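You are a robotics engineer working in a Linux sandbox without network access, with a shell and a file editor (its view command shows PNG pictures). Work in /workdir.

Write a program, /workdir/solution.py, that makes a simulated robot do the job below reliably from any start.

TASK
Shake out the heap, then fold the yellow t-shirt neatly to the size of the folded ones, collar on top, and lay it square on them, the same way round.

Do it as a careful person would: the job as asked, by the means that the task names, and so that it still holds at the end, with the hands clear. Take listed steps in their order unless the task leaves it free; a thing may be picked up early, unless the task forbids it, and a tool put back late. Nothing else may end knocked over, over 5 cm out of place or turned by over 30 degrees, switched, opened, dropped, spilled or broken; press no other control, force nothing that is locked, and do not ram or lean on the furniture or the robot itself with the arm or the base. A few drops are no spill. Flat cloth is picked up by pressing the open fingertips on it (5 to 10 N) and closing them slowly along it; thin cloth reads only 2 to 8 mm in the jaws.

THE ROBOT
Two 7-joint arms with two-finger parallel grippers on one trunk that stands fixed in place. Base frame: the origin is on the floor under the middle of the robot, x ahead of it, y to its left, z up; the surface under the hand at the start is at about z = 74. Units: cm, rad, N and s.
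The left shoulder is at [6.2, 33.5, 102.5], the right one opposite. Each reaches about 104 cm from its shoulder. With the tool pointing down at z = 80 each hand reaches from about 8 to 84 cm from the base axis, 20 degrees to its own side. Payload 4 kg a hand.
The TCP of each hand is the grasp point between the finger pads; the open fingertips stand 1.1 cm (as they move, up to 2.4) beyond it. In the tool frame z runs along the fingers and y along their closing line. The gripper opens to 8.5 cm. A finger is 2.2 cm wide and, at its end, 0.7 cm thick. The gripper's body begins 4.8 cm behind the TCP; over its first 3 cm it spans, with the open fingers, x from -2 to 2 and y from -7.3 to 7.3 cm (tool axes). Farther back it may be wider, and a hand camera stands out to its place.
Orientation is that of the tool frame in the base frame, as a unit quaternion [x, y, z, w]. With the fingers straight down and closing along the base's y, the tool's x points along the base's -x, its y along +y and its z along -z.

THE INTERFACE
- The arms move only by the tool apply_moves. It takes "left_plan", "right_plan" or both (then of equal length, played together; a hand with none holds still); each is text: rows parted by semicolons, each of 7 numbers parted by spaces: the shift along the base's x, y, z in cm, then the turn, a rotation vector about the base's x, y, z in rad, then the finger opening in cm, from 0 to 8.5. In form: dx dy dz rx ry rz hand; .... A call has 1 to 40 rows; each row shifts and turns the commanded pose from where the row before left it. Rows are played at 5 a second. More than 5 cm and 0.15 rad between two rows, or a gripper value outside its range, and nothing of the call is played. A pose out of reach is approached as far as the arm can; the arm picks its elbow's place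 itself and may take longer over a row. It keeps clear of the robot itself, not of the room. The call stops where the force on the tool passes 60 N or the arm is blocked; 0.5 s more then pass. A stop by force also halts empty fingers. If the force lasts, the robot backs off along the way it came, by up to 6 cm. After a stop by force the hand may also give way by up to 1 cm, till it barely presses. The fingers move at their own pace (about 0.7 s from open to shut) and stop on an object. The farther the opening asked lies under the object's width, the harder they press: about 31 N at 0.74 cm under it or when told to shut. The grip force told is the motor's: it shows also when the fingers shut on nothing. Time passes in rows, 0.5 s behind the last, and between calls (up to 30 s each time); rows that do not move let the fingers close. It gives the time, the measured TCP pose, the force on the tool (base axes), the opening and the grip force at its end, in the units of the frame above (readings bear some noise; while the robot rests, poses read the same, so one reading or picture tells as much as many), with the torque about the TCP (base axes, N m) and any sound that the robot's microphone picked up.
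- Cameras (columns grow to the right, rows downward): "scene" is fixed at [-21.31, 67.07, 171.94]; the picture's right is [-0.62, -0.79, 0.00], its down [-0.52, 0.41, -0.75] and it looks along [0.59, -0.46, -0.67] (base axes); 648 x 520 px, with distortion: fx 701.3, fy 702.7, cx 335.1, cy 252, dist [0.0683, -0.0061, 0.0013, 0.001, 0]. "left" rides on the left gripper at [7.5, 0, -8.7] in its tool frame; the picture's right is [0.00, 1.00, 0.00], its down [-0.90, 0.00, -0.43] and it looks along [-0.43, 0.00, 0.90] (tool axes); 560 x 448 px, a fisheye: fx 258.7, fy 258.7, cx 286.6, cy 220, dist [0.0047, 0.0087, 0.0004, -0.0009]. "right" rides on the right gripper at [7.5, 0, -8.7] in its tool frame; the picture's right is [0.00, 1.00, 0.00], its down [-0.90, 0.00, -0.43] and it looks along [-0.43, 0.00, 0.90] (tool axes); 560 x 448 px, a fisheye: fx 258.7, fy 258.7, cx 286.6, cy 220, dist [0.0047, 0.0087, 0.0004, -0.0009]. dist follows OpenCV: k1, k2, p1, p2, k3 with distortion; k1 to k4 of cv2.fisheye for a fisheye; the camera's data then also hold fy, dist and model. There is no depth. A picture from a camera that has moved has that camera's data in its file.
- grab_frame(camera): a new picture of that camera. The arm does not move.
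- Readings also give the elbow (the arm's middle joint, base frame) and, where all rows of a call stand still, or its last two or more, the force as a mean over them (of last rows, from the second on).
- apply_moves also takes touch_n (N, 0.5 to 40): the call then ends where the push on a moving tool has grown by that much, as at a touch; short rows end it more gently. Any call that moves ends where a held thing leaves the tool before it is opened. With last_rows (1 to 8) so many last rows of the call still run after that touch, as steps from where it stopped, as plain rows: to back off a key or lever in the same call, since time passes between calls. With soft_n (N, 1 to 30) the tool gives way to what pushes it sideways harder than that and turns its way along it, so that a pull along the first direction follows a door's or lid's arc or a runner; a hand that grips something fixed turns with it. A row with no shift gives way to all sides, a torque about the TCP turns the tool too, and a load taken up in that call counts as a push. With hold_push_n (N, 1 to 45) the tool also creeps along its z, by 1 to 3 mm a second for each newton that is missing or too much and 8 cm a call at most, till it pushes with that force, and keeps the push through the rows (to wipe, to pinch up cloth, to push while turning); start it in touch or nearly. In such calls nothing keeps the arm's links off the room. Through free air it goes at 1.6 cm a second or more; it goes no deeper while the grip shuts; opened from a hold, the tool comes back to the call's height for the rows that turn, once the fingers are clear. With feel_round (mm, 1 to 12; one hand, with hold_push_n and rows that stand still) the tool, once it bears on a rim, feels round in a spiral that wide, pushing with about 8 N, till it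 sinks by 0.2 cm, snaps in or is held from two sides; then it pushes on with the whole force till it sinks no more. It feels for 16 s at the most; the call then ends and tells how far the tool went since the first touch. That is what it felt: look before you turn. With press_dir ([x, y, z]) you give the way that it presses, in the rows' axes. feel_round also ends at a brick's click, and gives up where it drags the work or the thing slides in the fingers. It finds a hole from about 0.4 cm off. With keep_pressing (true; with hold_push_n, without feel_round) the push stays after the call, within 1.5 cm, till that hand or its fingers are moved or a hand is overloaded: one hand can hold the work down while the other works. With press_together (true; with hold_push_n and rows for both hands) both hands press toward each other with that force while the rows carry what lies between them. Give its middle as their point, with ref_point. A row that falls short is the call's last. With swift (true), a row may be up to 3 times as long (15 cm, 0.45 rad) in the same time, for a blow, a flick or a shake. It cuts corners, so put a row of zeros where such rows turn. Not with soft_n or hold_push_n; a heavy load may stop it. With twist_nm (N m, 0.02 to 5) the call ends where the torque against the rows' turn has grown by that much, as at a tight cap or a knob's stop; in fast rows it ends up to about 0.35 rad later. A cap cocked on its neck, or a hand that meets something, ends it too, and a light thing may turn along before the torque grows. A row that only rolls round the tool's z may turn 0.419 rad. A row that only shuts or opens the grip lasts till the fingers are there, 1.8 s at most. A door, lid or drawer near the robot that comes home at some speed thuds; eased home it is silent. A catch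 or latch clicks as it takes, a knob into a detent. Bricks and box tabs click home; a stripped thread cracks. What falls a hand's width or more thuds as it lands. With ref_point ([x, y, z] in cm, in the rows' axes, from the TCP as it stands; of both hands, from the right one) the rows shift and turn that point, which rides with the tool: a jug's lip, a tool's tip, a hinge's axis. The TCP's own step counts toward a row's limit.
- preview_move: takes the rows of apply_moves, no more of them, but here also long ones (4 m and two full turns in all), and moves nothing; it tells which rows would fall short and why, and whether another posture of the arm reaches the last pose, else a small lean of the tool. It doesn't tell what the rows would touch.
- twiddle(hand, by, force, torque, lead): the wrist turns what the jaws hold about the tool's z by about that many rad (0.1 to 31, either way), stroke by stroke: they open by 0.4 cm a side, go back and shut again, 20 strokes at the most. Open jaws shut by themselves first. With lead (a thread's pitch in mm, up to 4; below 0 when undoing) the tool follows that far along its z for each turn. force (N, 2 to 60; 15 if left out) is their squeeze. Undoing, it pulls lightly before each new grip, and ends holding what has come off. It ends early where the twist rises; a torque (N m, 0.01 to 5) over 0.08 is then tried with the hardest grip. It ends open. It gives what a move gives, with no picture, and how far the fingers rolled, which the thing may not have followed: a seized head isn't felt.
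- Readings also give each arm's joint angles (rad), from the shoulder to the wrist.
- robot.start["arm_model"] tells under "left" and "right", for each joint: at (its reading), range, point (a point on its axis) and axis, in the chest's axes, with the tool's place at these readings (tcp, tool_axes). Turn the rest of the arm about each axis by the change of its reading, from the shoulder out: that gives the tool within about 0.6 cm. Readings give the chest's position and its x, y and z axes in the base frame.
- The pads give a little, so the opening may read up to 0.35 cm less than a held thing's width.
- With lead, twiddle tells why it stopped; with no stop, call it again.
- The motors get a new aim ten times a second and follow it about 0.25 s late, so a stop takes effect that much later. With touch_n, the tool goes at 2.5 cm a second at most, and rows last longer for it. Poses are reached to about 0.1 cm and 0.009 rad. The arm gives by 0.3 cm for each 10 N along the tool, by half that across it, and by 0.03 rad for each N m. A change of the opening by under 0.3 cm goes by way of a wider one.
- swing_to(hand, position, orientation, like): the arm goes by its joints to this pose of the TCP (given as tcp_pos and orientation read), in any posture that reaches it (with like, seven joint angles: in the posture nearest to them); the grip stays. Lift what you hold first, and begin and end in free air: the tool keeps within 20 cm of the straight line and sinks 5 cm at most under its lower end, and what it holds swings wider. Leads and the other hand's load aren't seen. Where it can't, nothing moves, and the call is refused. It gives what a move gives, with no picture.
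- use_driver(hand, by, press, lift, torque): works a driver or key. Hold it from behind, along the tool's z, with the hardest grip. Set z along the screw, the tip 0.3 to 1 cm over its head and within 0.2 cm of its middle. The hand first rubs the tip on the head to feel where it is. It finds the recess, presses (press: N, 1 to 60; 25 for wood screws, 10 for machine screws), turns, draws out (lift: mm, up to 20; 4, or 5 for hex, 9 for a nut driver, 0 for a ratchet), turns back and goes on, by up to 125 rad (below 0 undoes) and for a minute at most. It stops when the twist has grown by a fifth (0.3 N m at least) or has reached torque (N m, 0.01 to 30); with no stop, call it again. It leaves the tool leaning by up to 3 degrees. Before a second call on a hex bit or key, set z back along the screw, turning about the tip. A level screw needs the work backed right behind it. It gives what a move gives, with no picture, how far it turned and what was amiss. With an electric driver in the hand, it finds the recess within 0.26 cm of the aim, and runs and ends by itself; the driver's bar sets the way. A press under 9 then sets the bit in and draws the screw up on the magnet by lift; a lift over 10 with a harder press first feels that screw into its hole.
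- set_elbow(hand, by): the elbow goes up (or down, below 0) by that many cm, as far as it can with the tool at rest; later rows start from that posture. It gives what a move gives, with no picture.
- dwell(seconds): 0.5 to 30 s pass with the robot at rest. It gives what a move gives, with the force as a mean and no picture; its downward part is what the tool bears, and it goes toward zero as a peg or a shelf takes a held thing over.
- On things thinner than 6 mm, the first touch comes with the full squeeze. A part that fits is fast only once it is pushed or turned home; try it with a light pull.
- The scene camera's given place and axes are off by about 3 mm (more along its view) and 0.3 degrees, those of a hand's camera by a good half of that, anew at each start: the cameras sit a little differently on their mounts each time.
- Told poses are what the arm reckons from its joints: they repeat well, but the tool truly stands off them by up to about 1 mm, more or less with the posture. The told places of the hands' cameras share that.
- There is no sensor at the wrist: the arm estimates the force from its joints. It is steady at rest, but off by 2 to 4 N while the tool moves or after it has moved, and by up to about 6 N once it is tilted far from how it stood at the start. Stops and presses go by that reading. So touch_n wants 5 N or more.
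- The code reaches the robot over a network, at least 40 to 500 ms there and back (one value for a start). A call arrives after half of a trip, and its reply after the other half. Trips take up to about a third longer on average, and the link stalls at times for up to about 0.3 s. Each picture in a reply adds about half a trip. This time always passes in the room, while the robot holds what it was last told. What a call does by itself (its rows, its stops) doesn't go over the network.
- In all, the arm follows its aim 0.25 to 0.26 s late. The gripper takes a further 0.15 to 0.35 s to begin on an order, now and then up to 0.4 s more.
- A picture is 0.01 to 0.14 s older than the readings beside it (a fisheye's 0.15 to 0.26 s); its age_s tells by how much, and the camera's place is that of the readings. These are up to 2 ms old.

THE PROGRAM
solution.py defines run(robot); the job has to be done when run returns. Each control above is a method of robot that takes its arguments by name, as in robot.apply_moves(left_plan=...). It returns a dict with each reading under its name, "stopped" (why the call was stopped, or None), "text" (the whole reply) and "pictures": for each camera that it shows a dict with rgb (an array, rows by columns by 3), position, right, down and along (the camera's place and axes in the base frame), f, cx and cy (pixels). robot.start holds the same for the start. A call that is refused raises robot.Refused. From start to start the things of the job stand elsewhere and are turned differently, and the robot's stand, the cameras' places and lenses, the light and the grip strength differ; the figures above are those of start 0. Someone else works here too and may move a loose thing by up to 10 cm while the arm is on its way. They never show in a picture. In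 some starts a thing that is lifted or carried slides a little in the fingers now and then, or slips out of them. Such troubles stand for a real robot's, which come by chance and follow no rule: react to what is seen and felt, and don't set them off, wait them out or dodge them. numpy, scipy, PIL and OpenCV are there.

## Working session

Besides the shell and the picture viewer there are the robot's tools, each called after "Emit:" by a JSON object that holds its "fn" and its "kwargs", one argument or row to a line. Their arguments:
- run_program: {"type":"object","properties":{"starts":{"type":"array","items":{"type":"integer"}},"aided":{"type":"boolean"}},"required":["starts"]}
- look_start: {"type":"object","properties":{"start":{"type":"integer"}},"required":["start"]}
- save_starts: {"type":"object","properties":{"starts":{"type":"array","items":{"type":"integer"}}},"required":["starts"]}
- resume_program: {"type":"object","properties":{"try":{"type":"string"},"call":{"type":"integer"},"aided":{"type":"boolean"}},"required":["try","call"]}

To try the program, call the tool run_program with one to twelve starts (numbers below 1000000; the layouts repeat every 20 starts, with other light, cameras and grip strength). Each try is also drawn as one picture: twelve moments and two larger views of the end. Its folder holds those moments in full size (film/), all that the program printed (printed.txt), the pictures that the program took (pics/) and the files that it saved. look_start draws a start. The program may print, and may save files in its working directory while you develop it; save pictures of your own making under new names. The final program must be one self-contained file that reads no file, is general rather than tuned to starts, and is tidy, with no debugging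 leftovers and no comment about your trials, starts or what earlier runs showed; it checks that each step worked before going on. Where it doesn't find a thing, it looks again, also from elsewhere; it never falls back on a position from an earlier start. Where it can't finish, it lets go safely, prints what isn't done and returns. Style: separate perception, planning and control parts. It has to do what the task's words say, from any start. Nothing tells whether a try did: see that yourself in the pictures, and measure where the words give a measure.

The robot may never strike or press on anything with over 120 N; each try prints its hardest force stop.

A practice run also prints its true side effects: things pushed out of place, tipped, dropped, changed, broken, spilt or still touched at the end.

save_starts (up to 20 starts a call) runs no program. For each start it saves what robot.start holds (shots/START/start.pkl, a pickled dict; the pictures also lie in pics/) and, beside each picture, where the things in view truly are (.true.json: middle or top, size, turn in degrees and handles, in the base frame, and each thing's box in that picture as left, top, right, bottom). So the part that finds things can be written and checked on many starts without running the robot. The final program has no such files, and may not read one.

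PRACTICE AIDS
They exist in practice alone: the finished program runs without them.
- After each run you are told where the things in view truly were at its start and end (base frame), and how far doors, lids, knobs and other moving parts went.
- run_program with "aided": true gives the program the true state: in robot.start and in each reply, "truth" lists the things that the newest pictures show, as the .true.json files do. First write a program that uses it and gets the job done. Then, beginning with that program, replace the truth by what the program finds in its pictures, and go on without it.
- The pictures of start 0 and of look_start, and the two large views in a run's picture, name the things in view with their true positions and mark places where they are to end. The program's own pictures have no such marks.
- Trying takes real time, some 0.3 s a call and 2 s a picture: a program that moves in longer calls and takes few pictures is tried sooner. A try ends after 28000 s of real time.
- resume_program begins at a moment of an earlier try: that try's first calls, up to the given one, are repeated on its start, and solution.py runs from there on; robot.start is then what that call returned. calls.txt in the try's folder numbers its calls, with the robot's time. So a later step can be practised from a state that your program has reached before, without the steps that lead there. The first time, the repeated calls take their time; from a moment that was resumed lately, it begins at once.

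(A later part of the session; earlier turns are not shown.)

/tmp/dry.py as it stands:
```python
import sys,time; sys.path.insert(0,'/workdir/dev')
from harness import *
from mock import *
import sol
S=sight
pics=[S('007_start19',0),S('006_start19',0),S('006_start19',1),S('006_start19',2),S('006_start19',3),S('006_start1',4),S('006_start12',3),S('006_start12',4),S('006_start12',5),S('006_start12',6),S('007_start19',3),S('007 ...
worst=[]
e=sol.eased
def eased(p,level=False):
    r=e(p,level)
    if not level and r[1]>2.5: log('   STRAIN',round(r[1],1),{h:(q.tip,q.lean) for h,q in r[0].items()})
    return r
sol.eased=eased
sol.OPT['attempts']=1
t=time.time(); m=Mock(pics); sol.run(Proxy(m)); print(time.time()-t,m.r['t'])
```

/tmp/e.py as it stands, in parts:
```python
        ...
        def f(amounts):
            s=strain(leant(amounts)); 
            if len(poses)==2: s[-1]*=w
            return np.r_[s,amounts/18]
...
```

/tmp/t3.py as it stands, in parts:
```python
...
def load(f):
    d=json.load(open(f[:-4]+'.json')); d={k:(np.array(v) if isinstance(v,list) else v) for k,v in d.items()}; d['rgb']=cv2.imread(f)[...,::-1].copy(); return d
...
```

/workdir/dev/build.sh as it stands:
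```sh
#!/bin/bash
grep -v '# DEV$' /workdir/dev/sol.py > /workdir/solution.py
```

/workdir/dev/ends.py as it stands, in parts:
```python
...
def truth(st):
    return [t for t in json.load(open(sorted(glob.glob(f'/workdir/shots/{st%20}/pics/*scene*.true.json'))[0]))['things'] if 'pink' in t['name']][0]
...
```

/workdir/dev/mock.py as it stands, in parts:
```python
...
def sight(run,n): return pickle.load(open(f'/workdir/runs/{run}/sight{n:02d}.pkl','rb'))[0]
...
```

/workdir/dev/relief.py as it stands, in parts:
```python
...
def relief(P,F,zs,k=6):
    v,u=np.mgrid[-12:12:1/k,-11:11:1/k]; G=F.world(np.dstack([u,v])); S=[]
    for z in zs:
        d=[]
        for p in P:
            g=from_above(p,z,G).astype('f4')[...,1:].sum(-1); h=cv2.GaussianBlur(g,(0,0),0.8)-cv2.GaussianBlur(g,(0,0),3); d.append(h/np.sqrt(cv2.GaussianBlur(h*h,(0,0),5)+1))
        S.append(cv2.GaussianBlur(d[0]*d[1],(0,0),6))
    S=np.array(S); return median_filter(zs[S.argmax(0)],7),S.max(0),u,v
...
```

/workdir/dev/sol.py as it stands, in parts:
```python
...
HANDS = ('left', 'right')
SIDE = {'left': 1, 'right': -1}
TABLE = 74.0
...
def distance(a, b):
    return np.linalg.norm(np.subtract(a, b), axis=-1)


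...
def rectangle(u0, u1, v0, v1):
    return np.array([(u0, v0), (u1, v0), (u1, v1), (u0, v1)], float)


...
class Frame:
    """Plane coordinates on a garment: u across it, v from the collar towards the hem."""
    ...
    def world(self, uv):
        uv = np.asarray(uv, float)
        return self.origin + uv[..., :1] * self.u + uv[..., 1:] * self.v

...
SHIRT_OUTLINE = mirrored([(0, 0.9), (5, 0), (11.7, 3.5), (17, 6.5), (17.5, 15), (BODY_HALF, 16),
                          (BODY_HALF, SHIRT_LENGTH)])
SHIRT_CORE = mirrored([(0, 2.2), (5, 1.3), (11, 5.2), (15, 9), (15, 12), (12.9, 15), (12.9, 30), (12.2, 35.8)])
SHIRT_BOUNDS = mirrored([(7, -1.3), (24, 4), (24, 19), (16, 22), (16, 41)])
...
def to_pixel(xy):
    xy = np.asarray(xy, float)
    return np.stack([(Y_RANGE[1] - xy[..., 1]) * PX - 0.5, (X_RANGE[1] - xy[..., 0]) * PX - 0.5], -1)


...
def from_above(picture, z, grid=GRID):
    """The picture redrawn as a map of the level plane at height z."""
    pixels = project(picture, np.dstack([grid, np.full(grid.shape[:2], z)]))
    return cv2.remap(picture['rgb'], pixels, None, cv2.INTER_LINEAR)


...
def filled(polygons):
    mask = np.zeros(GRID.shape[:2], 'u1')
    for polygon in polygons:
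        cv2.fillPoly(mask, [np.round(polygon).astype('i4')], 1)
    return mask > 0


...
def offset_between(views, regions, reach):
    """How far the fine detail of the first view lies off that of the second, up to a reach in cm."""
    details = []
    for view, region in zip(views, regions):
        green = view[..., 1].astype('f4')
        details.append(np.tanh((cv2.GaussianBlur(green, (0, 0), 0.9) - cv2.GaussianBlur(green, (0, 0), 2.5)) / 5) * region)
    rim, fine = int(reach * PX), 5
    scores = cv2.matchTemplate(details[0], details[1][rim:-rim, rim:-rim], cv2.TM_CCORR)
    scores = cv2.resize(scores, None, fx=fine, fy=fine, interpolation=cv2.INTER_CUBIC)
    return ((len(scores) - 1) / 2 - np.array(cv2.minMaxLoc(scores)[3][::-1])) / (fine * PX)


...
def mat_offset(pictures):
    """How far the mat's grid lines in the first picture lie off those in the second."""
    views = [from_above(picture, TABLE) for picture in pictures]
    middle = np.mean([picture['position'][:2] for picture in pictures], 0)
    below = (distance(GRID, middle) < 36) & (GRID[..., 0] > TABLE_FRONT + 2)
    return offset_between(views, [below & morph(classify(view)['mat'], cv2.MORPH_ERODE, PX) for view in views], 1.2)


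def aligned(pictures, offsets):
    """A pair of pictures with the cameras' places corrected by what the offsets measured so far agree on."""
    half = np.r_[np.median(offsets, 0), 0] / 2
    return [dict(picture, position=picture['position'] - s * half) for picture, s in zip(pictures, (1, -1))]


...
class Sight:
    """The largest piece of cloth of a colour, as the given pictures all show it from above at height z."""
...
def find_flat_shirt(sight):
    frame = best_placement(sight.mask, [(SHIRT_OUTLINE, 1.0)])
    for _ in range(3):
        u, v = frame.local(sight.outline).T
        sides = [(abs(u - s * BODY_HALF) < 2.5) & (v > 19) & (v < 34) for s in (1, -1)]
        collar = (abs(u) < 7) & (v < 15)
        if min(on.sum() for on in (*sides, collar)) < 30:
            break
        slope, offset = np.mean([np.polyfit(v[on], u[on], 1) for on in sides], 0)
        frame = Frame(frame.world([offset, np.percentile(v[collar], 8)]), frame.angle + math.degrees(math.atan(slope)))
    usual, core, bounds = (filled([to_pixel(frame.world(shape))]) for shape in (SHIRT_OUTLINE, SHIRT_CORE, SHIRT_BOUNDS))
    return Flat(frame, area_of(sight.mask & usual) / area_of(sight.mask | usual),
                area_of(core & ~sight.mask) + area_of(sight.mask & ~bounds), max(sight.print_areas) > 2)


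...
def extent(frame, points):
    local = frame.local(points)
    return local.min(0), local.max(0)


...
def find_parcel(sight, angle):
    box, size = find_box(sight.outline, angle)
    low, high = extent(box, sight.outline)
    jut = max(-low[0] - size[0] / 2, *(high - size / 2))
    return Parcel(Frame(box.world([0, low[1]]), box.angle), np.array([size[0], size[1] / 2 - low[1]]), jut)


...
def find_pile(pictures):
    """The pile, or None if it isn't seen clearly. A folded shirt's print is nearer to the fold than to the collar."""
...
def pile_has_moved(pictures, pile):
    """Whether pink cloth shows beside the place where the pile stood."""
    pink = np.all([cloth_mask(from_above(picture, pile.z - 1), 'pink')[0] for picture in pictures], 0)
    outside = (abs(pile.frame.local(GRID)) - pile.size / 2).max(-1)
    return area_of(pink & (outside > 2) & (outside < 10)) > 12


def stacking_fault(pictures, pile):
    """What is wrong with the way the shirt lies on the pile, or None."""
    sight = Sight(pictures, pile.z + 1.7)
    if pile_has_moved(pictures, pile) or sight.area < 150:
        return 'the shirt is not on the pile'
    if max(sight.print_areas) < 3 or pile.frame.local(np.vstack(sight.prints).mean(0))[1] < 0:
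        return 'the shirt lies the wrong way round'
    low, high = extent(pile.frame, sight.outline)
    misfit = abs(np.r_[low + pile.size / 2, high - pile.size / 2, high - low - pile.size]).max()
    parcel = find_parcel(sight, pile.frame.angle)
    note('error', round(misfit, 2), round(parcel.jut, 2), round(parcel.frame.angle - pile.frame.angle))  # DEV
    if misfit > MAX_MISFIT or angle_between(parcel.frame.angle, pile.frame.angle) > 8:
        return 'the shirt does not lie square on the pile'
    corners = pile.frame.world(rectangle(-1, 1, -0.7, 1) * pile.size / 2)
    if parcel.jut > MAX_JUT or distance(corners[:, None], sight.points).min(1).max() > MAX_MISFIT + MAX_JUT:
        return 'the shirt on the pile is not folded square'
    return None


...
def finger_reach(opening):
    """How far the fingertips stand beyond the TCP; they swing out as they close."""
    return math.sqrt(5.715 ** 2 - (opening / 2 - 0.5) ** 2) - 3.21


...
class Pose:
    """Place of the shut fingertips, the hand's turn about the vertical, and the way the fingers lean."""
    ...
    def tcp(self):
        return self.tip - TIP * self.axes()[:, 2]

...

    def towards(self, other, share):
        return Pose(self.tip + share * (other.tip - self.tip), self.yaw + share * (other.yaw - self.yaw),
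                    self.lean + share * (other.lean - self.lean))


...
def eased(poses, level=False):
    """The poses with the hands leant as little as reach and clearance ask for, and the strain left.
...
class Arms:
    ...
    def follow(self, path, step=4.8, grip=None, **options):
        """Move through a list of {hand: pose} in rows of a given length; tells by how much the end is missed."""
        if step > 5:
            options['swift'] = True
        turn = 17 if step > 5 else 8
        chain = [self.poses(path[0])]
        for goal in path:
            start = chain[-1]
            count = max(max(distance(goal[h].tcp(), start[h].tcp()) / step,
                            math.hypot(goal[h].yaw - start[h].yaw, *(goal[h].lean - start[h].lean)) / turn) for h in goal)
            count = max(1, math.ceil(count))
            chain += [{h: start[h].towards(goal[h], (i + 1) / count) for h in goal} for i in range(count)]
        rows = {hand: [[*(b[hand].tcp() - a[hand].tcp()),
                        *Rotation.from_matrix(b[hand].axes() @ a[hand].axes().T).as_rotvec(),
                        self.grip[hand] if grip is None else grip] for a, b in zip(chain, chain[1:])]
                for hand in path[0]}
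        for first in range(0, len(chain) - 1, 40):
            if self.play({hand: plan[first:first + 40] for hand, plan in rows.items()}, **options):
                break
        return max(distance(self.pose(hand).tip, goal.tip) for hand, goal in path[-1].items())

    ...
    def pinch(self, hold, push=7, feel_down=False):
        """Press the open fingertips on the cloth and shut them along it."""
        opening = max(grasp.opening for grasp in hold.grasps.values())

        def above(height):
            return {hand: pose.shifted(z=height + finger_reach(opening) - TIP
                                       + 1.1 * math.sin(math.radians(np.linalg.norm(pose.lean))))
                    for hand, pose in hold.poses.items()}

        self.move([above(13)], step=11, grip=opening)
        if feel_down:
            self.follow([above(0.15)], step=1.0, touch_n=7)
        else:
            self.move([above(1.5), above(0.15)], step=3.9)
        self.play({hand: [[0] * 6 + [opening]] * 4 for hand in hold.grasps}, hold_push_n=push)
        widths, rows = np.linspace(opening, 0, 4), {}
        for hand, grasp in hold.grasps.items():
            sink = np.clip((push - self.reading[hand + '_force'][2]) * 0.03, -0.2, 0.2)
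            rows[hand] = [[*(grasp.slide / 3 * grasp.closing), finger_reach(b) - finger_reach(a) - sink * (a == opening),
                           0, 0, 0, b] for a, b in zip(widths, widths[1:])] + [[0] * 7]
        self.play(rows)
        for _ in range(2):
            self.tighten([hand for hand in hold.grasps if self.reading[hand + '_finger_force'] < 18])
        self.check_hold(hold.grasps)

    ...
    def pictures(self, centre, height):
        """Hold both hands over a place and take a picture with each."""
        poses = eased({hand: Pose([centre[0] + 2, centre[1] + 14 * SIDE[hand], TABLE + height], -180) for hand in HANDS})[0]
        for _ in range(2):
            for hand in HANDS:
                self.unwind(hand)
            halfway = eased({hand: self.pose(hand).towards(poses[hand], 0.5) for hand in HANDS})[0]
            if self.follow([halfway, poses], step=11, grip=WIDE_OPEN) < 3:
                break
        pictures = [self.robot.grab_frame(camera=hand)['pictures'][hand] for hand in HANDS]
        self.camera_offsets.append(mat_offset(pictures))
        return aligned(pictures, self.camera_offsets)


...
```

```bash
cd /workdir; python3 - <<'EOF'
s=open('dev/sol.py').read()
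def rep(a,b):
    global s
    assert s.count(a)==1,(a,s.count(a)); s=s.replace(a,b)
rep('''        details.append(np.tanh((cv2.GaussianBlur(green, (0, 0), 0.9) - cv2.GaussianBlur(green, (0, 0), 2.5)) / 5) * region)
''','''        detail = cv2.GaussianBlur(green, (0, 0), 0.9) - cv2.GaussianBlur(green, (0, 0), 2.5)
        details.append(np.tanh(detail / 5) * region)
''')
rep('''    usual, core, bounds = (filled([to_pixel(frame.world(shape))]) for shape in (SHIRT_OUTLINE, SHIRT_CORE, SHIRT_BOUNDS))
''','''    shapes = SHIRT_OUTLINE, SHIRT_CORE, SHIRT_BOUNDS
    usual, core, bounds = (filled([to_pixel(frame.world(shape))]) for shape in shapes)
''')
rep('''            start = chain[-1]
            count = max(max(distance(goal[h].tcp(), start[h].tcp()) / step,
                            math.hypot(goal[h].yaw - start[h].yaw, *(goal[h].lean - start[h].lean)) / turn) for h in goal)
            count = max(1, math.ceil(count))
''','''            start = chain[-1]
            count = max(start[h].steps_to(goal[h], step, turn) for h in goal)
''')
rep('''    def towards(self, other, share):
''','''    def steps_to(self, other, step, turn):
        angle = math.hypot(other.yaw - self.yaw, *(other.lean - self.lean))
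        return max(1, math.ceil(distance(other.tcp(), self.tcp()) / step), math.ceil(angle / turn))

    def towards(self, other, share):
''')
rep('''        widths, rows = np.linspace(opening, 0, 4), {}
        for hand, grasp in hold.grasps.items():
            sink = np.clip((push - self.reading[hand + '_force'][2]) * 0.03, -0.2, 0.2)
            rows[hand] = [[*(grasp.slide / 3 * grasp.closing), finger_reach(b) - finger_reach(a) - sink * (a == opening),
                           0, 0, 0, b] for a, b in zip(widths, widths[1:])] + [[0] * 7]
''','''        widths, rows = np.linspace(opening, 0, 4), {}
        for hand, grasp in hold.grasps.items():
            rises = np.diff([finger_reach(width) for width in widths])
            rises[0] -= np.clip((push - self.reading[hand + '_force'][2]) * 0.03, -0.2, 0.2)
            rows[hand] = [[*(grasp.slide / 3 * grasp.closing), rise, 0, 0, 0, width]
                          for rise, width in zip(rises, widths[1:])] + [[0] * 7]
''')
rep('''        poses = eased({hand: Pose([centre[0] + 2, centre[1] + 14 * SIDE[hand], TABLE + height], -180) for hand in HANDS})[0]
''','''        x, y = centre
        poses = eased({hand: Pose([x + 2, y + 14 * SIDE[hand], TABLE + height], -180) for hand in HANDS})[0]
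''')
open('dev/sol.py','w').write(s)
EOF
bash dev/build.sh; awk 'length>120{print FILENAME": "FNR": "length}' solution.py; sed -i "s/sol.OPT\['attempts'\]=1/sol.Job.ATTEMPTS=1/" /tmp/dry.py; cd /tmp/dry_start1 && python3 /tmp/dry.py 2>&1 | tail -5; cd /workdir; python3 - <<'EOF'
import ast,sys
src=open('solution.py').read(); t=ast.parse(src)
names={n.id for n in ast.walk(t) if isinstance(n,ast.Name)}|{n.attr for n in ast.walk(t) if isinstance(n,ast.Attribute)}
print('unused',[n.name for n in ast.walk(t) if isinstance(n,(ast.FunctionDef,ast.ClassDef)) and n.name not in names and not n.name.startswith('__')])
import glob,pickle; sys.path.insert(0,'/workdir/dev')
import sol
for d in sorted(glob.glob('runs/042_*')):
    fs=sorted(glob.glob(d+'/sight*.pkl')); pile=sol.find_pile(pickle.load(open(fs[-3],'rb'))[0])
    print(d,sol.stacking_fault(pickle.load(open(fs[-1],'rb'))[0],pile), '| bare:',sol.stacking_fault(pickle.load(open(fs[-3],'rb'))[0],pile))
EOF
sed -n 1,30p solution.py
```

```text
The shirt is not folded on the pile: a fold came out untidy.
10.14371657371521 231.8000000000001
unused ['run']
runs/042_start10 None | bare: the shirt lies the wrong way round
runs/042_start11 None | bare: the shirt lies the wrong way round
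runs/042_start18 None | bare: the shirt lies the wrong way round
runs/042_start24 None | bare: the shirt lies the wrong way round
runs/042_start30 None | bare: the shirt lies the wrong way round
runs/042_start31 None | bare: the shirt lies the wrong way round
runs/042_start38 None | bare: the shirt lies the wrong way round
runs/042_start4 None | bare: the shirt lies the wrong way round
runs/042_start44 None | bare: the shirt lies the wrong way round
runs/042_start50 None | bare: the shirt lies the wrong way round
runs/042_start51 the shirt does not lie square on the pile | bare: the shirt lies the wrong way round
runs/042_start58 None | bare: the shirt lies the wrong way round
"""Shake out a crumpled t-shirt, fold it and lay it on the pile of folded ones.

The shirt is hung from its corners and drawn out on the table until it lies flat on its face.
Both sides are turned in, the hem is carried up to the shoulders, and the bundle is turned over
on to the pile and patted flat. The hand cameras check the steps; if one fails, the shirt is spread anew.

Units are cm, N and degrees; positions are in the robot's base frame.
"""
import itertools
import math
from dataclasses import dataclass, replace

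import cv2
import numpy as np
from scipy.optimize import least_squares
from scipy.spatial.transform import Rotation

HANDS = ('left', 'right')
SIDE = {'left': 1, 'right': -1}
TABLE = 74.0
WIDE_OPEN = 8.5
MAX_MISFIT, MAX_JUT = 2.5, 1.5           # a neat fold: off the pile's size and edges, and sticking out


# ------------------------------------------------------------------ geometry

def unit(v):
    return np.asarray(v, float) / max(np.linalg.norm(v), 1e-9)
```

```bash
cd /workdir; python3 - <<'EOF'
s=open('dev/sol.py').read()
a="    if pile_has_moved(pictures, pile) or sight.area < 150:\n"
assert a in s
s=s.replace(a,"    if sight.area < 150 or distance(sight.points.mean(0), pile.frame.origin) > 8 or pile_has_moved(pictures, pile):\n")
open('dev/sol.py','w').write(s)
EOF
bash dev/build.sh; awk 'length>120{print FILENAME": "FNR": "length}' solution.py; cp solution.py dev/final_043.py
cat > dev/judge.py <<'EOF'
"""Measures the end of tries of the self-contained program against the true place of the pile."""
import sys,glob,json,re,cv2,numpy as np
sys.path.insert(0,'/workdir/dev'); import sol, ends, relief
from multiprocessing import Pool
def load(f):
    d=json.load(open(f[:-4]+'.json')); d={k:(np.array(v) if isinstance(v,list) else v) for k,v in d.items()}; d['rgb']=cv2.imread(f)[...,::-1].copy(); return d
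def pairs(d):
    fs=[f for f in sorted(glob.glob(d+'/pics/*.png')) if not f.split('/')[-1].startswith('000')]
    return [(a,b) for a,b in zip(fs,fs[1:]) if 'left' in a.split('/')[-1] and 'right' in b.split('/')[-1]]
def all_pairs(d):
    Ps=[[load(a),load(b)] for a,b in pairs(d)]; off=[sol.mat_offset(P) for P in Ps]
    return [sol.aligned(P,off) for P in Ps]
def one(d,n=256):
    st=int(d.split('start')[-1]); T=ends.truth(st); Ps=all_pairs(d); P=Ps[-1]
    F=sol.Frame(np.array(T['centre'][:2]),T['yaw']+270); k=n/29; uv=(np.mgrid[:n,:n][::-1].transpose(1,2,0)-n/2)/k; out=[]
    s=sol.Sight(P,79.3); lo,hi=sol.extent(F,s.outline); p=sol.find_parcel(s,F.angle); half=np.array([9,9.95])
    h,c,u,v=relief.relief(P,F,np.arange(78,83.5,0.1)); m=(abs(u)<7)&(abs(v)<8)&(c>0.3)
    txt=f"{st} looks {len(Ps)} ext {(hi-lo).round(1)} box {p.size.round(1)} edge_off {abs(np.r_[lo+half,hi-half]).max():.1f} jut {p.jut:.1f} ang {p.frame.angle-F.angle:.0f} top {np.percentile(h[m],[5,50,95]).round(1) if m.any() else ''}"
    for i in (0,1):
        v=sol.from_above(P[i],79.3,F.world(uv))[...,::-1].copy()
        for m,c in((0,(255,0,0)),(2.5,(0,0,255))): cv2.rectangle(v,(int(n/2-(9+m)*k),int(n/2-(9.95+m)*k)),(int(n/2+(9+m)*k),int(n/2+(9.95+m)*k)),c,1)
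        cv2.putText(v,str(st),(3,12),0,.4,(0,0,0),1); out.append(v)
    return txt,out
if __name__=='__main__':
    R=Pool(8).map(one,[d for r in sys.argv[1:] for d in sorted(glob.glob(f'/workdir/runs/{r}*'),key=lambda d:int(d.split('start')[-1]))])
    print('\n'.join(r[0] for r in R)); ims=[v for r in R for v in r[1]]
    while len(ims)>6 and len(ims)%6: ims.append(ims[0]*0)
    cv2.imwrite('/tmp/a.png',np.vstack([np.hstack(ims[i:i+6]) for i in range(0,len(ims),6)]))
EOF
python3 dev/judge.py 042_start4
```

```text
4 looks 12 ext [19.5 21.3] box [17.9 21. ] edge_off 1.4 jut 1.0 ang 2 top [80.1 80.4 80.7]
44 looks 10 ext [18.4 21.2] box [17.1 20.6] edge_off 0.7 jut 0.7 ang 3 top [80.  80.7 81.4]
```

Emit:
{"fn": "run_program", "kwargs": {
  "starts": [400,401,402,403,404,405,406,407,408,409,410,411]
}}

```text
start 400: the program ran to its end; ended at 269 s after 134 calls; force stops 0; side effects: none; picture: runs/043_start400/film.png
truly, at the start (base frame, cm): yellow t-shirt middle [45.1, 14.6, 77.4], its own corners (two of the hem, then the upper outer ends) [[54.8, 17.8, 74.3], [45.6, 18.1, 74.1], [38.3, 21.8, 74.4], [48.6, 5.1, 74.1]], the middle of its top edge [35.7, 10.6, 75.1], 23% lying open; folded pink t-shirt middle [41.0, -26.6, 77.0], turned -110.0 degrees; folded blue t-shirt middle [41.3, -26.3, 75.0], turned -113.0 degrees
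truly, at the end (base frame, cm): yellow t-shirt middle [40.5, -26.1, 79.3], its own corners (two of the hem, then the upper outer ends) [[50.7, -24.4, 78.6], [49.5, -33.6, 78.5], [45.9, -26.7, 79.7], [39.6, -23.9, 79.4]], the middle of its top edge [49.5, -28.8, 78.6], 28% lying open; folded pink t-shirt middle [41.0, -26.6, 77.0], turned -110.0 degrees; folded blue t-shirt middle [41.3, -26.3, 75.0], turned -113.0 degrees
The shirt lies folded on the pile.

start 401: the program ran to its end; ended at 248 s after 123 calls; force stops 0; side effects: none; picture: runs/043_start401/film.png
truly, at the start (base frame, cm): yellow t-shirt middle [45.8, 12.2, 77.1], its own corners (two of the hem, then the upper outer ends) [[39.9, 12.0, 74.2], [40.7, 16.9, 74.1], [44.9, 21.7, 74.1], [48.3, 9.9, 74.1]], the middle of its top edge [44.0, 16.2, 77.6], 20% lying open; folded pink t-shirt middle [42.8, -23.5, 77.0], turned -115.0 degrees; folded blue t-shirt middle [43.0, -23.3, 75.0], turned -118.0 degrees
truly, at the end (base frame, cm): yellow t-shirt middle [42.1, -23.8, 79.2], its own corners (two of the hem, then the upper outer ends) [[52.6, -22.8, 79.0], [48.4, -30.8, 79.2], [42.6, -28.1, 79.3], [46.7, -20.9, 78.9]], the middle of its top edge [50.6, -28.8, 78.4], 29% lying open; folded pink t-shirt middle [42.8, -23.5, 77.0], turned -115.0 degrees; folded blue t-shirt middle [43.0, -23.3, 75.0], turned -118.0 degrees
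The shirt lies folded on the pile.

start 402: the program ran to its end; ended at 777 s after 397 calls; force stops 0; side effects: none; picture: runs/043_start402/film.png
truly, at the start (base frame, cm): yellow t-shirt middle [45.2, 14.6, 77.4], its own corners (two of the hem, then the upper outer ends) [[54.8, 17.7, 74.3], [45.6, 18.1, 74.1], [38.3, 21.8, 74.4], [48.6, 5.1, 74.1]], the middle of its top edge [35.7, 10.6, 75.1], 23% lying open; folded pink t-shirt middle [45.8, -26.7, 77.0], turned -59.0 degrees; folded blue t-shirt middle [45.8, -26.0, 75.0], turned -62.0 degrees
truly, at the end (base frame, cm): yellow t-shirt middle [45.4, -26.4, 79.2], its own corners (two of the hem, then the upper outer ends) [[50.5, -18.7, 78.9], [56.5, -26.2, 78.5], [49.8, -22.1, 79.4], [45.4, -19.9, 79.0]], the middle of its top edge [54.0, -21.5, 78.2], 29% lying open; folded pink t-shirt middle [45.8, -26.7, 77.0], turned -59.0 degrees; folded blue t-shirt middle [45.8, -26.0, 75.0], turned -62.0 degrees
The shirt lies folded on the pile.

start 403: the program ran to its end; ended at 555 s after 277 calls; force stops 0; side effects: none; picture: runs/043_start403/film.png
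truly, at the start (base frame, cm): yellow t-shirt middle [45.2, 14.6, 77.4], its own corners (two of the hem, then the upper outer ends) [[54.8, 17.7, 74.3], [45.6, 18.1, 74.1], [38.3, 21.8, 74.4], [48.6, 5.1, 74.1]], the middle of its top edge [35.7, 10.6, 75.1], 23% lying open; folded pink t-shirt middle [43.3, -26.1, 77.0], turned -69.0 degrees; folded blue t-shirt middle [43.6, -25.0, 75.0], turned -71.0 degrees
truly, at the end (base frame, cm): yellow t-shirt middle [41.9, -26.0, 79.2], its own corners (two of the hem, then the upper outer ends) [[49.5, -20.4, 79.1], [52.7, -25.7, 78.3], [46.8, -22.8, 79.5], [41.7, -18.9, 79.3]], the middle of its top edge [50.6, -22.1, 78.9], 27% lying open; folded pink t-shirt middle [43.3, -26.1, 77.0], turned -69.0 degrees; folded blue t-shirt middle [43.6, -25.0, 75.0], turned -71.0 degrees
The shirt lies folded on the pile.

start 404: the program ran to its end; ended at 188 s after 97 calls; force stops 0; side effects: none; picture: runs/043_start404/film.png
truly, at the start (base frame, cm): yellow t-shirt middle [44.2, 14.8, 77.1], its own corners (two of the hem, then the upper outer ends) [[50.1, 15.0, 74.2], [49.3, 10.1, 74.1], [45.1, 5.3, 74.1], [41.7, 17.1, 74.1]], the middle of its top edge [45.9, 10.8, 77.6], 20% lying open; folded pink t-shirt middle [45.8, -22.7, 77.0], turned -81.0 degrees; folded blue t-shirt middle [46.3, -21.8, 75.0], turned -84.0 degrees
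truly, at the end (base frame, cm): yellow t-shirt middle [44.8, -22.8, 79.2], its own corners (two of the hem, then the upper outer ends) [[53.1, -18.4, 78.7], [53.5, -26.5, 78.7], [44.2, -23.8, 78.6], [47.9, -16.7, 79.1]], the middle of its top edge [55.3, -21.5, 78.2], 29% lying open; folded pink t-shirt middle [45.8, -22.7, 77.0], turned -81.0 degrees; folded blue t-shirt middle [46.3, -21.8, 75.0], turned -84.0 degrees
The shirt lies folded on the pile.

start 405: the program ran to its end; ended at 1408 s after 623 calls; force stops 0; side effects: none; picture: runs/043_start405/film.png
truly, at the start (base frame, cm): yellow t-shirt middle [45.1, 14.6, 77.4], its own corners (two of the hem, then the upper outer ends) [[54.8, 17.8, 74.3], [45.6, 18.1, 74.1], [38.3, 21.8, 74.4], [48.6, 5.1, 74.1]], the middle of its top edge [35.7, 10.6, 75.1], 23% lying open; folded pink t-shirt middle [45.2, -25.6, 77.0], turned -113.0 degrees; folded blue t-shirt middle [45.5, -25.4, 75.0], turned -116.0 degrees
truly, at the end (base frame, cm): yellow t-shirt middle [45.2, -25.1, 79.2], its own corners (two of the hem, then the upper outer ends) [[55.3, -24.3, 78.6], [50.7, -35.2, 79.0], [46.9, -29.0, 78.6], [49.0, -22.3, 79.4]], the middle of its top edge [54.6, -28.6, 78.2], 29% lying open; folded pink t-shirt middle [45.2, -25.6, 77.0], turned -113.0 degrees; folded blue t-shirt middle [45.5, -25.4, 75.0], turned -116.0 degrees
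The shirt lies folded on the pile.

start 406: the program ran to its end; ended at 255 s after 112 calls; force stops 0; side effects: none; picture: runs/043_start406/film.png
truly, at the start (base frame, cm): yellow t-shirt middle [44.8, 12.4, 77.4], its own corners (two of the hem, then the upper outer ends) [[35.2, 9.3, 74.3], [44.4, 8.9, 74.1], [51.7, 5.2, 74.4], [41.4, 21.9, 74.1]], the middle of its top edge [54.3, 16.4, 75.1], 23% lying open; folded pink t-shirt middle [41.5, -28.7, 77.0], turned -116.0 degrees; folded blue t-shirt middle [41.7, -28.5, 75.0], turned -118.0 degrees
truly, at the end (base frame, cm): yellow t-shirt middle [40.7, -28.2, 79.3], its own corners (two of the hem, then the upper outer ends) [[50.5, -29.8, 79.0], [47.7, -36.6, 78.6], [39.1, -32.0, 79.2], [42.7, -23.8, 78.9]], the middle of its top edge [49.4, -32.6, 79.0], 27% lying open; folded pink t-shirt middle [41.5, -28.7, 77.0], turned -116.0 degrees; folded blue t-shirt middle [41.7, -28.5, 75.0], turned -118.0 degrees
The shirt lies folded on the pile.

start 407: the program ran to its end; ended at 368 s after 163 calls; force stops 0; side effects: none; picture: runs/043_start407/film.png
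truly, at the start (base frame, cm): yellow t-shirt middle [44.2, 14.8, 77.1], its own corners (two of the hem, then the upper outer ends) [[50.1, 15.0, 74.2], [49.3, 10.1, 74.1], [45.1, 5.3, 74.1], [41.7, 17.1, 74.1]], the middle of its top edge [46.0, 10.8, 77.6], 20% lying open; folded pink t-shirt middle [43.3, -29.5, 77.0], turned -69.0 degrees; folded blue t-shirt middle [43.6, -28.4, 75.0], turned -72.0 degrees
truly, at the end (base frame, cm): yellow t-shirt middle [42.8, -29.6, 79.2], its own corners (two of the hem, then the upper outer ends) [[49.4, -21.1, 78.4], [51.3, -31.2, 78.6], [44.9, -29.1, 78.6], [44.6, -27.4, 79.2]], the middle of its top edge [52.8, -26.3, 78.2], 29% lying open; folded pink t-shirt middle [43.3, -29.5, 77.0], turned -69.0 degrees; folded blue t-shirt middle [43.6, -28.4, 75.0], turned -72.0 degrees
The shirt lies folded on the pile.

start 408: the program ran to its end; ended at 281 s after 134 calls; force stops 0; side effects: none; picture: runs/043_start408/film.png
truly, at the start (base frame, cm): yellow t-shirt middle [45.8, 12.2, 77.1], its own corners (two of the hem, then the upper outer ends) [[39.9, 12.0, 74.2], [40.7, 16.9, 74.1], [44.9, 21.7, 74.1], [48.3, 9.9, 74.1]], the middle of its top edge [44.0, 16.2, 77.6], 20% lying open; folded pink t-shirt middle [44.9, -29.0, 77.0], turned -93.0 degrees; folded blue t-shirt middle [45.4, -28.5, 75.0], turned -95.0 degrees
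truly, at the end (base frame, cm): yellow t-shirt middle [43.9, -28.5, 79.2], its own corners (two of the hem, then the upper outer ends) [[52.7, -25.8, 79.0], [53.7, -33.2, 78.4], [49.2, -30.6, 79.8], [45.4, -24.2, 79.0]], the middle of its top edge [53.6, -29.4, 79.0], 27% lying open; folded pink t-shirt middle [44.9, -29.0, 77.0], turned -93.0 degrees; folded blue t-shirt middle [45.4, -28.5, 75.0], turned -95.0 degrees
The shirt lies folded on the pile.

start 409: the program ran to its end; ended at 389 s after 167 calls; force stops 0; side effects: none; picture: runs/043_start409/film.png
truly, at the start (base frame, cm): yellow t-shirt middle [44.2, 14.8, 77.1], its own corners (two of the hem, then the upper outer ends) [[50.1, 15.0, 74.2], [49.3, 10.1, 74.1], [45.1, 5.3, 74.1], [41.7, 17.1, 74.1]], the middle of its top edge [46.0, 10.8, 77.6], 20% lying open; folded pink t-shirt middle [46.0, -23.9, 77.0], turned -102.0 degrees; folded blue t-shirt middle [46.5, -23.5, 75.0], turned -104.0 degrees
truly, at the end (base frame, cm): yellow t-shirt middle [45.0, -23.4, 79.3], its own corners (two of the hem, then the upper outer ends) [[53.5, -22.9, 79.1], [52.9, -30.6, 79.1], [44.0, -23.1, 79.5], [49.3, -20.5, 79.7]], the middle of its top edge [55.1, -25.2, 78.6], 28% lying open; folded pink t-shirt middle [46.0, -23.9, 77.0], turned -102.0 degrees; folded blue t-shirt middle [46.5, -23.5, 75.0], turned -104.0 degrees
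The shirt lies folded on the pile.

start 410: the program ran to its end; ended at 820 s after 425 calls; force stops 0; side effects: none; picture: runs/043_start410/film.png
truly, at the start (base frame, cm): yellow t-shirt middle [45.1, 14.6, 77.4], its own corners (two of the hem, then the upper outer ends) [[54.8, 17.8, 74.3], [45.6, 18.1, 74.1], [38.3, 21.8, 74.4], [48.6, 5.1, 74.1]], the middle of its top edge [35.7, 10.6, 75.1], 23% lying open; folded pink t-shirt middle [43.9, -23.6, 77.0], turned -53.0 degrees; folded blue t-shirt middle [43.8, -23.3, 75.0], turned -55.0 degrees
truly, at the end (base frame, cm): yellow t-shirt middle [43.0, -23.7, 79.2], its own corners (two of the hem, then the upper outer ends) [[46.5, -14.1, 78.6], [51.5, -20.4, 78.5], [49.2, -21.8, 80.1], [43.9, -17.7, 79.1]], the middle of its top edge [50.5, -17.5, 78.2], 28% lying open; folded pink t-shirt middle [43.9, -23.6, 77.0], turned -53.0 degrees; folded blue t-shirt middle [43.8, -23.3, 75.0], turned -55.0 degrees
The shirt lies folded on the pile.

start 411: the program ran to its end; ended at 896 s after 387 calls; force stops 0; side effects: none; picture: runs/043_start411/film.png
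truly, at the start (base frame, cm): yellow t-shirt middle [44.2, 14.8, 77.1], its own corners (two of the hem, then the upper outer ends) [[50.1, 15.0, 74.2], [49.3, 10.1, 74.1], [45.1, 5.3, 74.1], [41.7, 17.1, 74.1]], the middle of its top edge [45.9, 10.8, 77.6], 20% lying open; folded pink t-shirt middle [44.4, -25.9, 77.0], turned -72.0 degrees; folded blue t-shirt middle [44.7, -24.9, 75.0], turned -74.0 degrees
truly, at the end (base frame, cm): yellow t-shirt middle [43.5, -25.0, 79.2], its own corners (two of the hem, then the upper outer ends) [[48.9, -17.8, 78.7], [52.4, -24.5, 79.2], [48.3, -26.9, 79.0], [45.4, -19.6, 79.0]], the middle of its top edge [53.2, -21.7, 78.2], 29% lying open; folded pink t-shirt middle [44.4, -25.9, 77.0], turned -72.0 degrees; folded blue t-shirt middle [44.7, -24.9, 75.0], turned -74.0 degrees
The shirt lies folded on the pile.
```

```bash
cd /workdir; python3 dev/judge.py 043; cat > dev/story.py <<'EOF'
import sys,glob,pickle; sys.path.insert(0,'/workdir/dev')
from sol import *; import judge, ends
from multiprocessing import Pool
np.set_printoptions(precision=1,suppress=True)
def one(d):
    out=[]; T=ends.truth(int(d.split('start')[-1])); F=Frame(np.array(T['centre'][:2]),T['yaw']+270); Ps=judge.all_pairs(d)
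    for i,P in enumerate(Ps):
        z=P[0]['position'][2]; y=(P[0]['position'][1]+P[1]['position'][1])/2
        if z>125:
            s=Sight(P,74.4); f=find_flat_shirt(s); out.append(f"{i}:{s.area:.0f}"+(f"/{f.overlap:.2f}/{f.flaw:.0f}{'T' if f.face_up else 'F'}" if f.overlap>0.8 else ''))
        elif y>0:
            s=Sight(P,74.9); p=find_parcel(s,-90); out.append(f"{i}:{p.size}j{p.jut:.1f}")
        else:
            s=Sight(P,79.3)
            if s.area>150 and distance(s.points.mean(0),F.origin)<10:
                lo,hi=extent(F,s.outline); p=find_parcel(s,F.angle); out.append(f"{i}:ON{hi-lo}j{p.jut:.1f}a{p.frame.angle-F.angle:.0f}")
            else: out.append('pile')
    return d.split('start')[-1]+': '+' '.join(out)
if __name__=='__main__':
    print('\n'.join(Pool(8).map(one,[d for r in sys.argv[1:] for d in sorted(glob.glob(f'/workdir/runs/{r}*'))])))
EOF
python3 dev/story.py 043
```

```text
400 looks 13 ext [18.5 20.9] box [17.2 20.1] edge_off 0.6 jut 0.6 ang 4 top [79.8 80.4 81. ]
401 looks 12 ext [18.9 20.5] box [17.4 19.9] edge_off 0.9 jut 0.9 ang -2 top [79.8 80.4 80.6]
402 looks 37 ext [18.3 20.9] box [16.7 20.5] edge_off 1.1 jut 1.2 ang 1 top [80.3 80.9 81.2]
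403 looks 24 ext [17.1 20.9] box [16.3 20.4] edge_off 0.8 jut 0.7 ang 2 top [79.8 80.3 80.7]
404 looks 10 ext [17.7 21.5] box [16.3 20.9] edge_off 1.0 jut 1.0 ang -4 top [79.9 80.8 81.1]
405 looks 50 ext [19.1 21.3] box [16.8 21. ] edge_off 1.3 jut 1.4 ang -0 top [80.1 80.5 81. ]
406 looks 11 ext [17.3 20.7] box [16.6 20.4] edge_off 0.5 jut 0.4 ang -2 top [80.  80.7 81.2]
407 looks 15 ext [18.5 21.3] box [17.1 21.3] edge_off 1.3 jut 1.2 ang -6 top [80.  80.5 80.9]
408 looks 13 ext [17.6 20.3] box [16.6 20. ] edge_off 0.6 jut 0.9 ang 0 top [80.  80.6 81.2]
409 looks 15 ext [17.8 20.6] box [16.3 20.5] edge_off 0.5 jut 1.1 ang -2 top [79.9 80.7 81.2]
410 looks 36 ext [18.1 21.3] box [16.2 20.5] edge_off 0.7 jut 1.4 ang 6 top [79.8 80.4 81. ]
411 looks 30 ext [18.2 21.3] box [16.9 20.8] edge_off 1.5 jut 0.6 ang 2 top [79.8 80.3 81. ]
400: pile 1:268 2:583 3:704 4:867 5:1165/0.94/0T 6:1035/0.87/23F 7:1115/0.96/0F 8:[16.  38.4]j0.8 9:[16.8 19.9]j0.3 pile 11:ON[18.4 20.9]j0.8a5 12:ON[18.5 20.9]j0.6a4
401: pile 1:231 2:353 3:603 4:771 5:819 6:1133/0.96/0F 7:[15.6 38.4]j0.4 8:[15.6 19.2]j0.6 pile 10:ON[18.7 20.5]j1.1a-4 11:ON[18.9 20.5]j0.9a-2
402: pile 1:270 2:572 3:703 4:860 5:1136/0.96/0T 6:1029/0.86/21F 7:1147/0.96/0F 8:[15.  38.4]j0.4 9:[15.5 19.5]j0.2 pile 11:ON[17.8 20.3]j1.5a5 12:332 13:291 14:260 15:457 16:907 17:787 18:1120/0.95/0F 19:[15.3 38. ]j0.6 20:[15.6 19. ]j0.2 pile 22:ON[18.6 21.1]j1.9a4 23:377 24:314 25:298 26:405 27:684 28:871 29:1142/0.94/0T 30:1043/0.87/17F 31:1114/0.96/0F 32:[15.8 38.3]j0.5 33:[16.2 19.5]j0.3 pile 35:ON[18.  20.7]j1.2a1 36:ON[18.3 20.9]j1.2a1
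403: pile 1:272 2:602 3:714 4:867 5:1142/0.96/0T 6:1059/0.88/17F 7:1158/0.95/0F 8:[15.2 39. ]j2.6 9:607 10:706 11:859 12:601 13:535 14:781 15:835 16:1152/0.95/0T 17:1042/0.88/19F 18:1131/0.95/0F 19:[15.6 38.7]j0.6 20:[16.1 19.7]j0.4 pile 22:ON[17.4 20.6]j1.2a1 23:ON[17.1 20.9]j0.7a2
404: pile 1:235 2:386 3:1014 4:1103/0.97/0F 5:[15.7 38.2]j0.6 6:[16.4 19. ]j0.2 pile 8:ON[17.6 21.4]j0.9a-4 9:ON[17.7 21.5]j1.0a-4
405: pile 1:276 2:449 3:735 4:700 5:635 6:617 7:773 8:906 9:1153/0.96/0T 10:1042/0.87/18F 11:1169/0.94/0F 12:883 13:1004/0.86/24F 14:1153/0.95/0F 15:856 16:837 17:836 18:582 19:451 20:796 21:786 22:705 23:566 24:879 25:1179/0.94/0F 26:914 27:1058/0.89/23F 28:1170/0.94/0F 29:[15.4 39. ]j0.2 30:[16.4 19.4]j0.2 pile 32:ON[18.7 20.7]j1.7a-2 33:335 34:321 35:404 36:754 37:768 38:540 39:463 40:788 41:614 42:603 43:887 44:1190/0.93/0F 45:[15.9 39. ]j0.4 46:[16.3 19.3]j0.2 pile 48:ON[18.9 21.1]j1.4a-2 49:ON[19.1 21.3]j1.4a-0
406: pile 1:272 2:718 3:878 4:838 5:1129/0.95/0F 6:[16.1 38.6]j0.5 7:[16.5 19.7]j0.6 pile 9:ON[17.2 20.2]j0.4a-2 10:ON[17.3 20.7]j0.4a-2
407: pile 1:239 2:350 3:469 4:864 5:709 6:1012/0.81/34T 7:1044/0.90/0T 8:1024/0.86/28F 9:1153/0.94/0F 10:[15.9 38.4]j0.9 11:[16.8 19.4]j0.6 pile 13:ON[18.3 21.2]j1.3a-6 14:ON[18.5 21.3]j1.2a-6
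408: pile 1:230 2:333 3:1052/0.83/28F 4:812 5:1132/0.96/0T 6:1038/0.89/16F 7:1082/0.96/0F 8:[15.8 38.4]j0.4 9:[16.2 19. ]j0.6 pile 11:ON[17.6 20.1]j1.1a1 12:ON[17.6 20.3]j0.9a0
409: pile 1:241 2:363 3:375 4:439 5:543 6:508 7:738 8:852 9:1143/0.95/0F 10:[16.  38.6]j0.3 11:[16.5 19.3]j0.3 pile 13:ON[17.6 20.2]j1.4a0 14:ON[17.8 20.6]j1.1a-2
410: pile 1:269 2:578 3:708 4:850 5:1149/0.95/0T 6:1042/0.87/21F 7:1123/0.97/0F 8:846 9:806 10:848 11:730 12:480 13:847 14:1137/0.96/0T 15:1023/0.87/23F 16:1087/0.95/1F 17:[15.5 38.2]j0.6 18:[15.8 19.2]j0.4 pile 20:ON[18.  21.7]j1.2a12 21:356 22:316 23:259 24:440 25:662 26:816 27:1134/0.96/0T 28:1002/0.87/25F 29:1029/0.86/13F 30:1083/0.95/0F 31:[15.4 38.3]j0.7 32:[15.7 19.1]j0.7 pile 34:ON[18.  20.8]j1.3a6 35:ON[18.1 21.3]j1.4a6
411: pile 1:241 2:464 3:952 4:1125/0.96/0F 5:845 6:831 7:768 8:657 9:444 10:657 11:571 12:484 13:718 14:820 15:1129/0.96/0F 16:833 17:598 18:569 19:955/0.82/29T 20:1057/0.90/12F 21:1052/0.93/9F 22:1063/0.94/8F 23:1084/0.93/3F 24:1106/0.95/0F 25:[16.2 38.5]j0.5 26:[16.8 18.7]j0.4 pile 28:ON[17.8 21.4]j0.8a0 29:ON[18.2 21.3]j0.6a2
```

View /tmp/a.png

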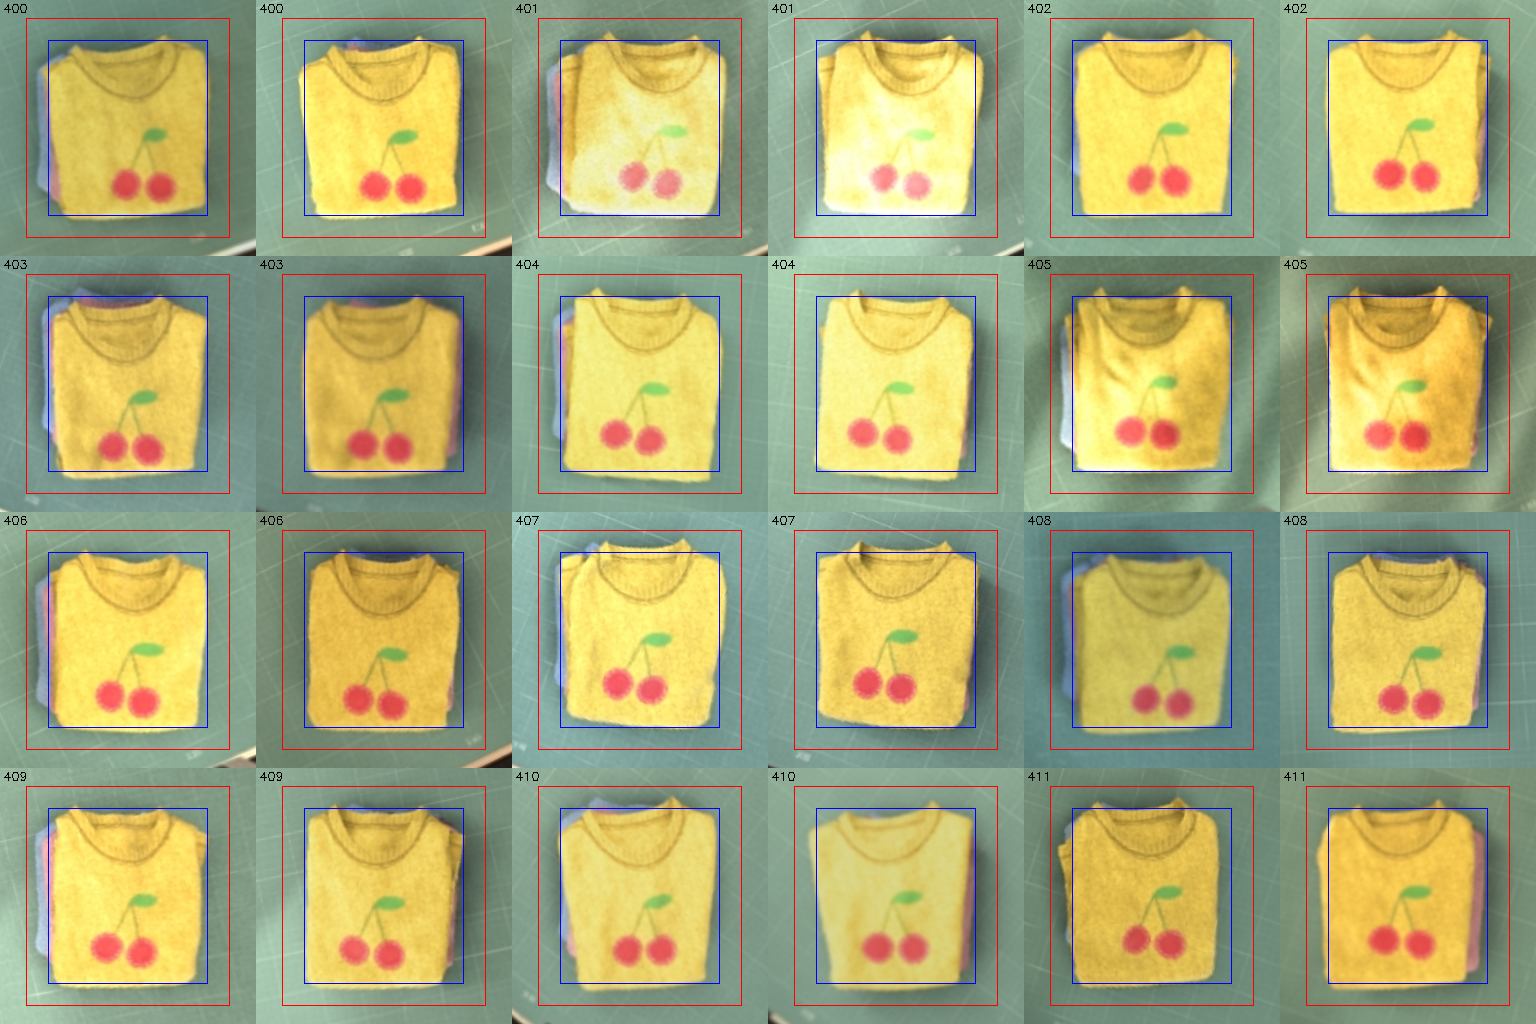

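```bash
cd /workdir; ls; ls dev; wc -l solution.py dev/sol.py; cmp solution.py dev/final_043.py && echo same
```

```text
dev
pics
runs
shots
solution.py
start0
__pycache__
build.sh
claim
core.py
ctl.py
ends.py
ends1.py
final_043.py
flats.py
geo.py
harness.py
judge.py
kin.py
last.py
lg.sh
mock.py
mont.py
pinches.py
relief.py
side.py
sol.py
sol_030.py
sol_038.py
sol_041.py
sol_old.py
steps.sh
story.py
triples.py
tru.py
widths.py
xfer.py
 1086 solution.py
 1099 dev/sol.py
 2185 total
same
```

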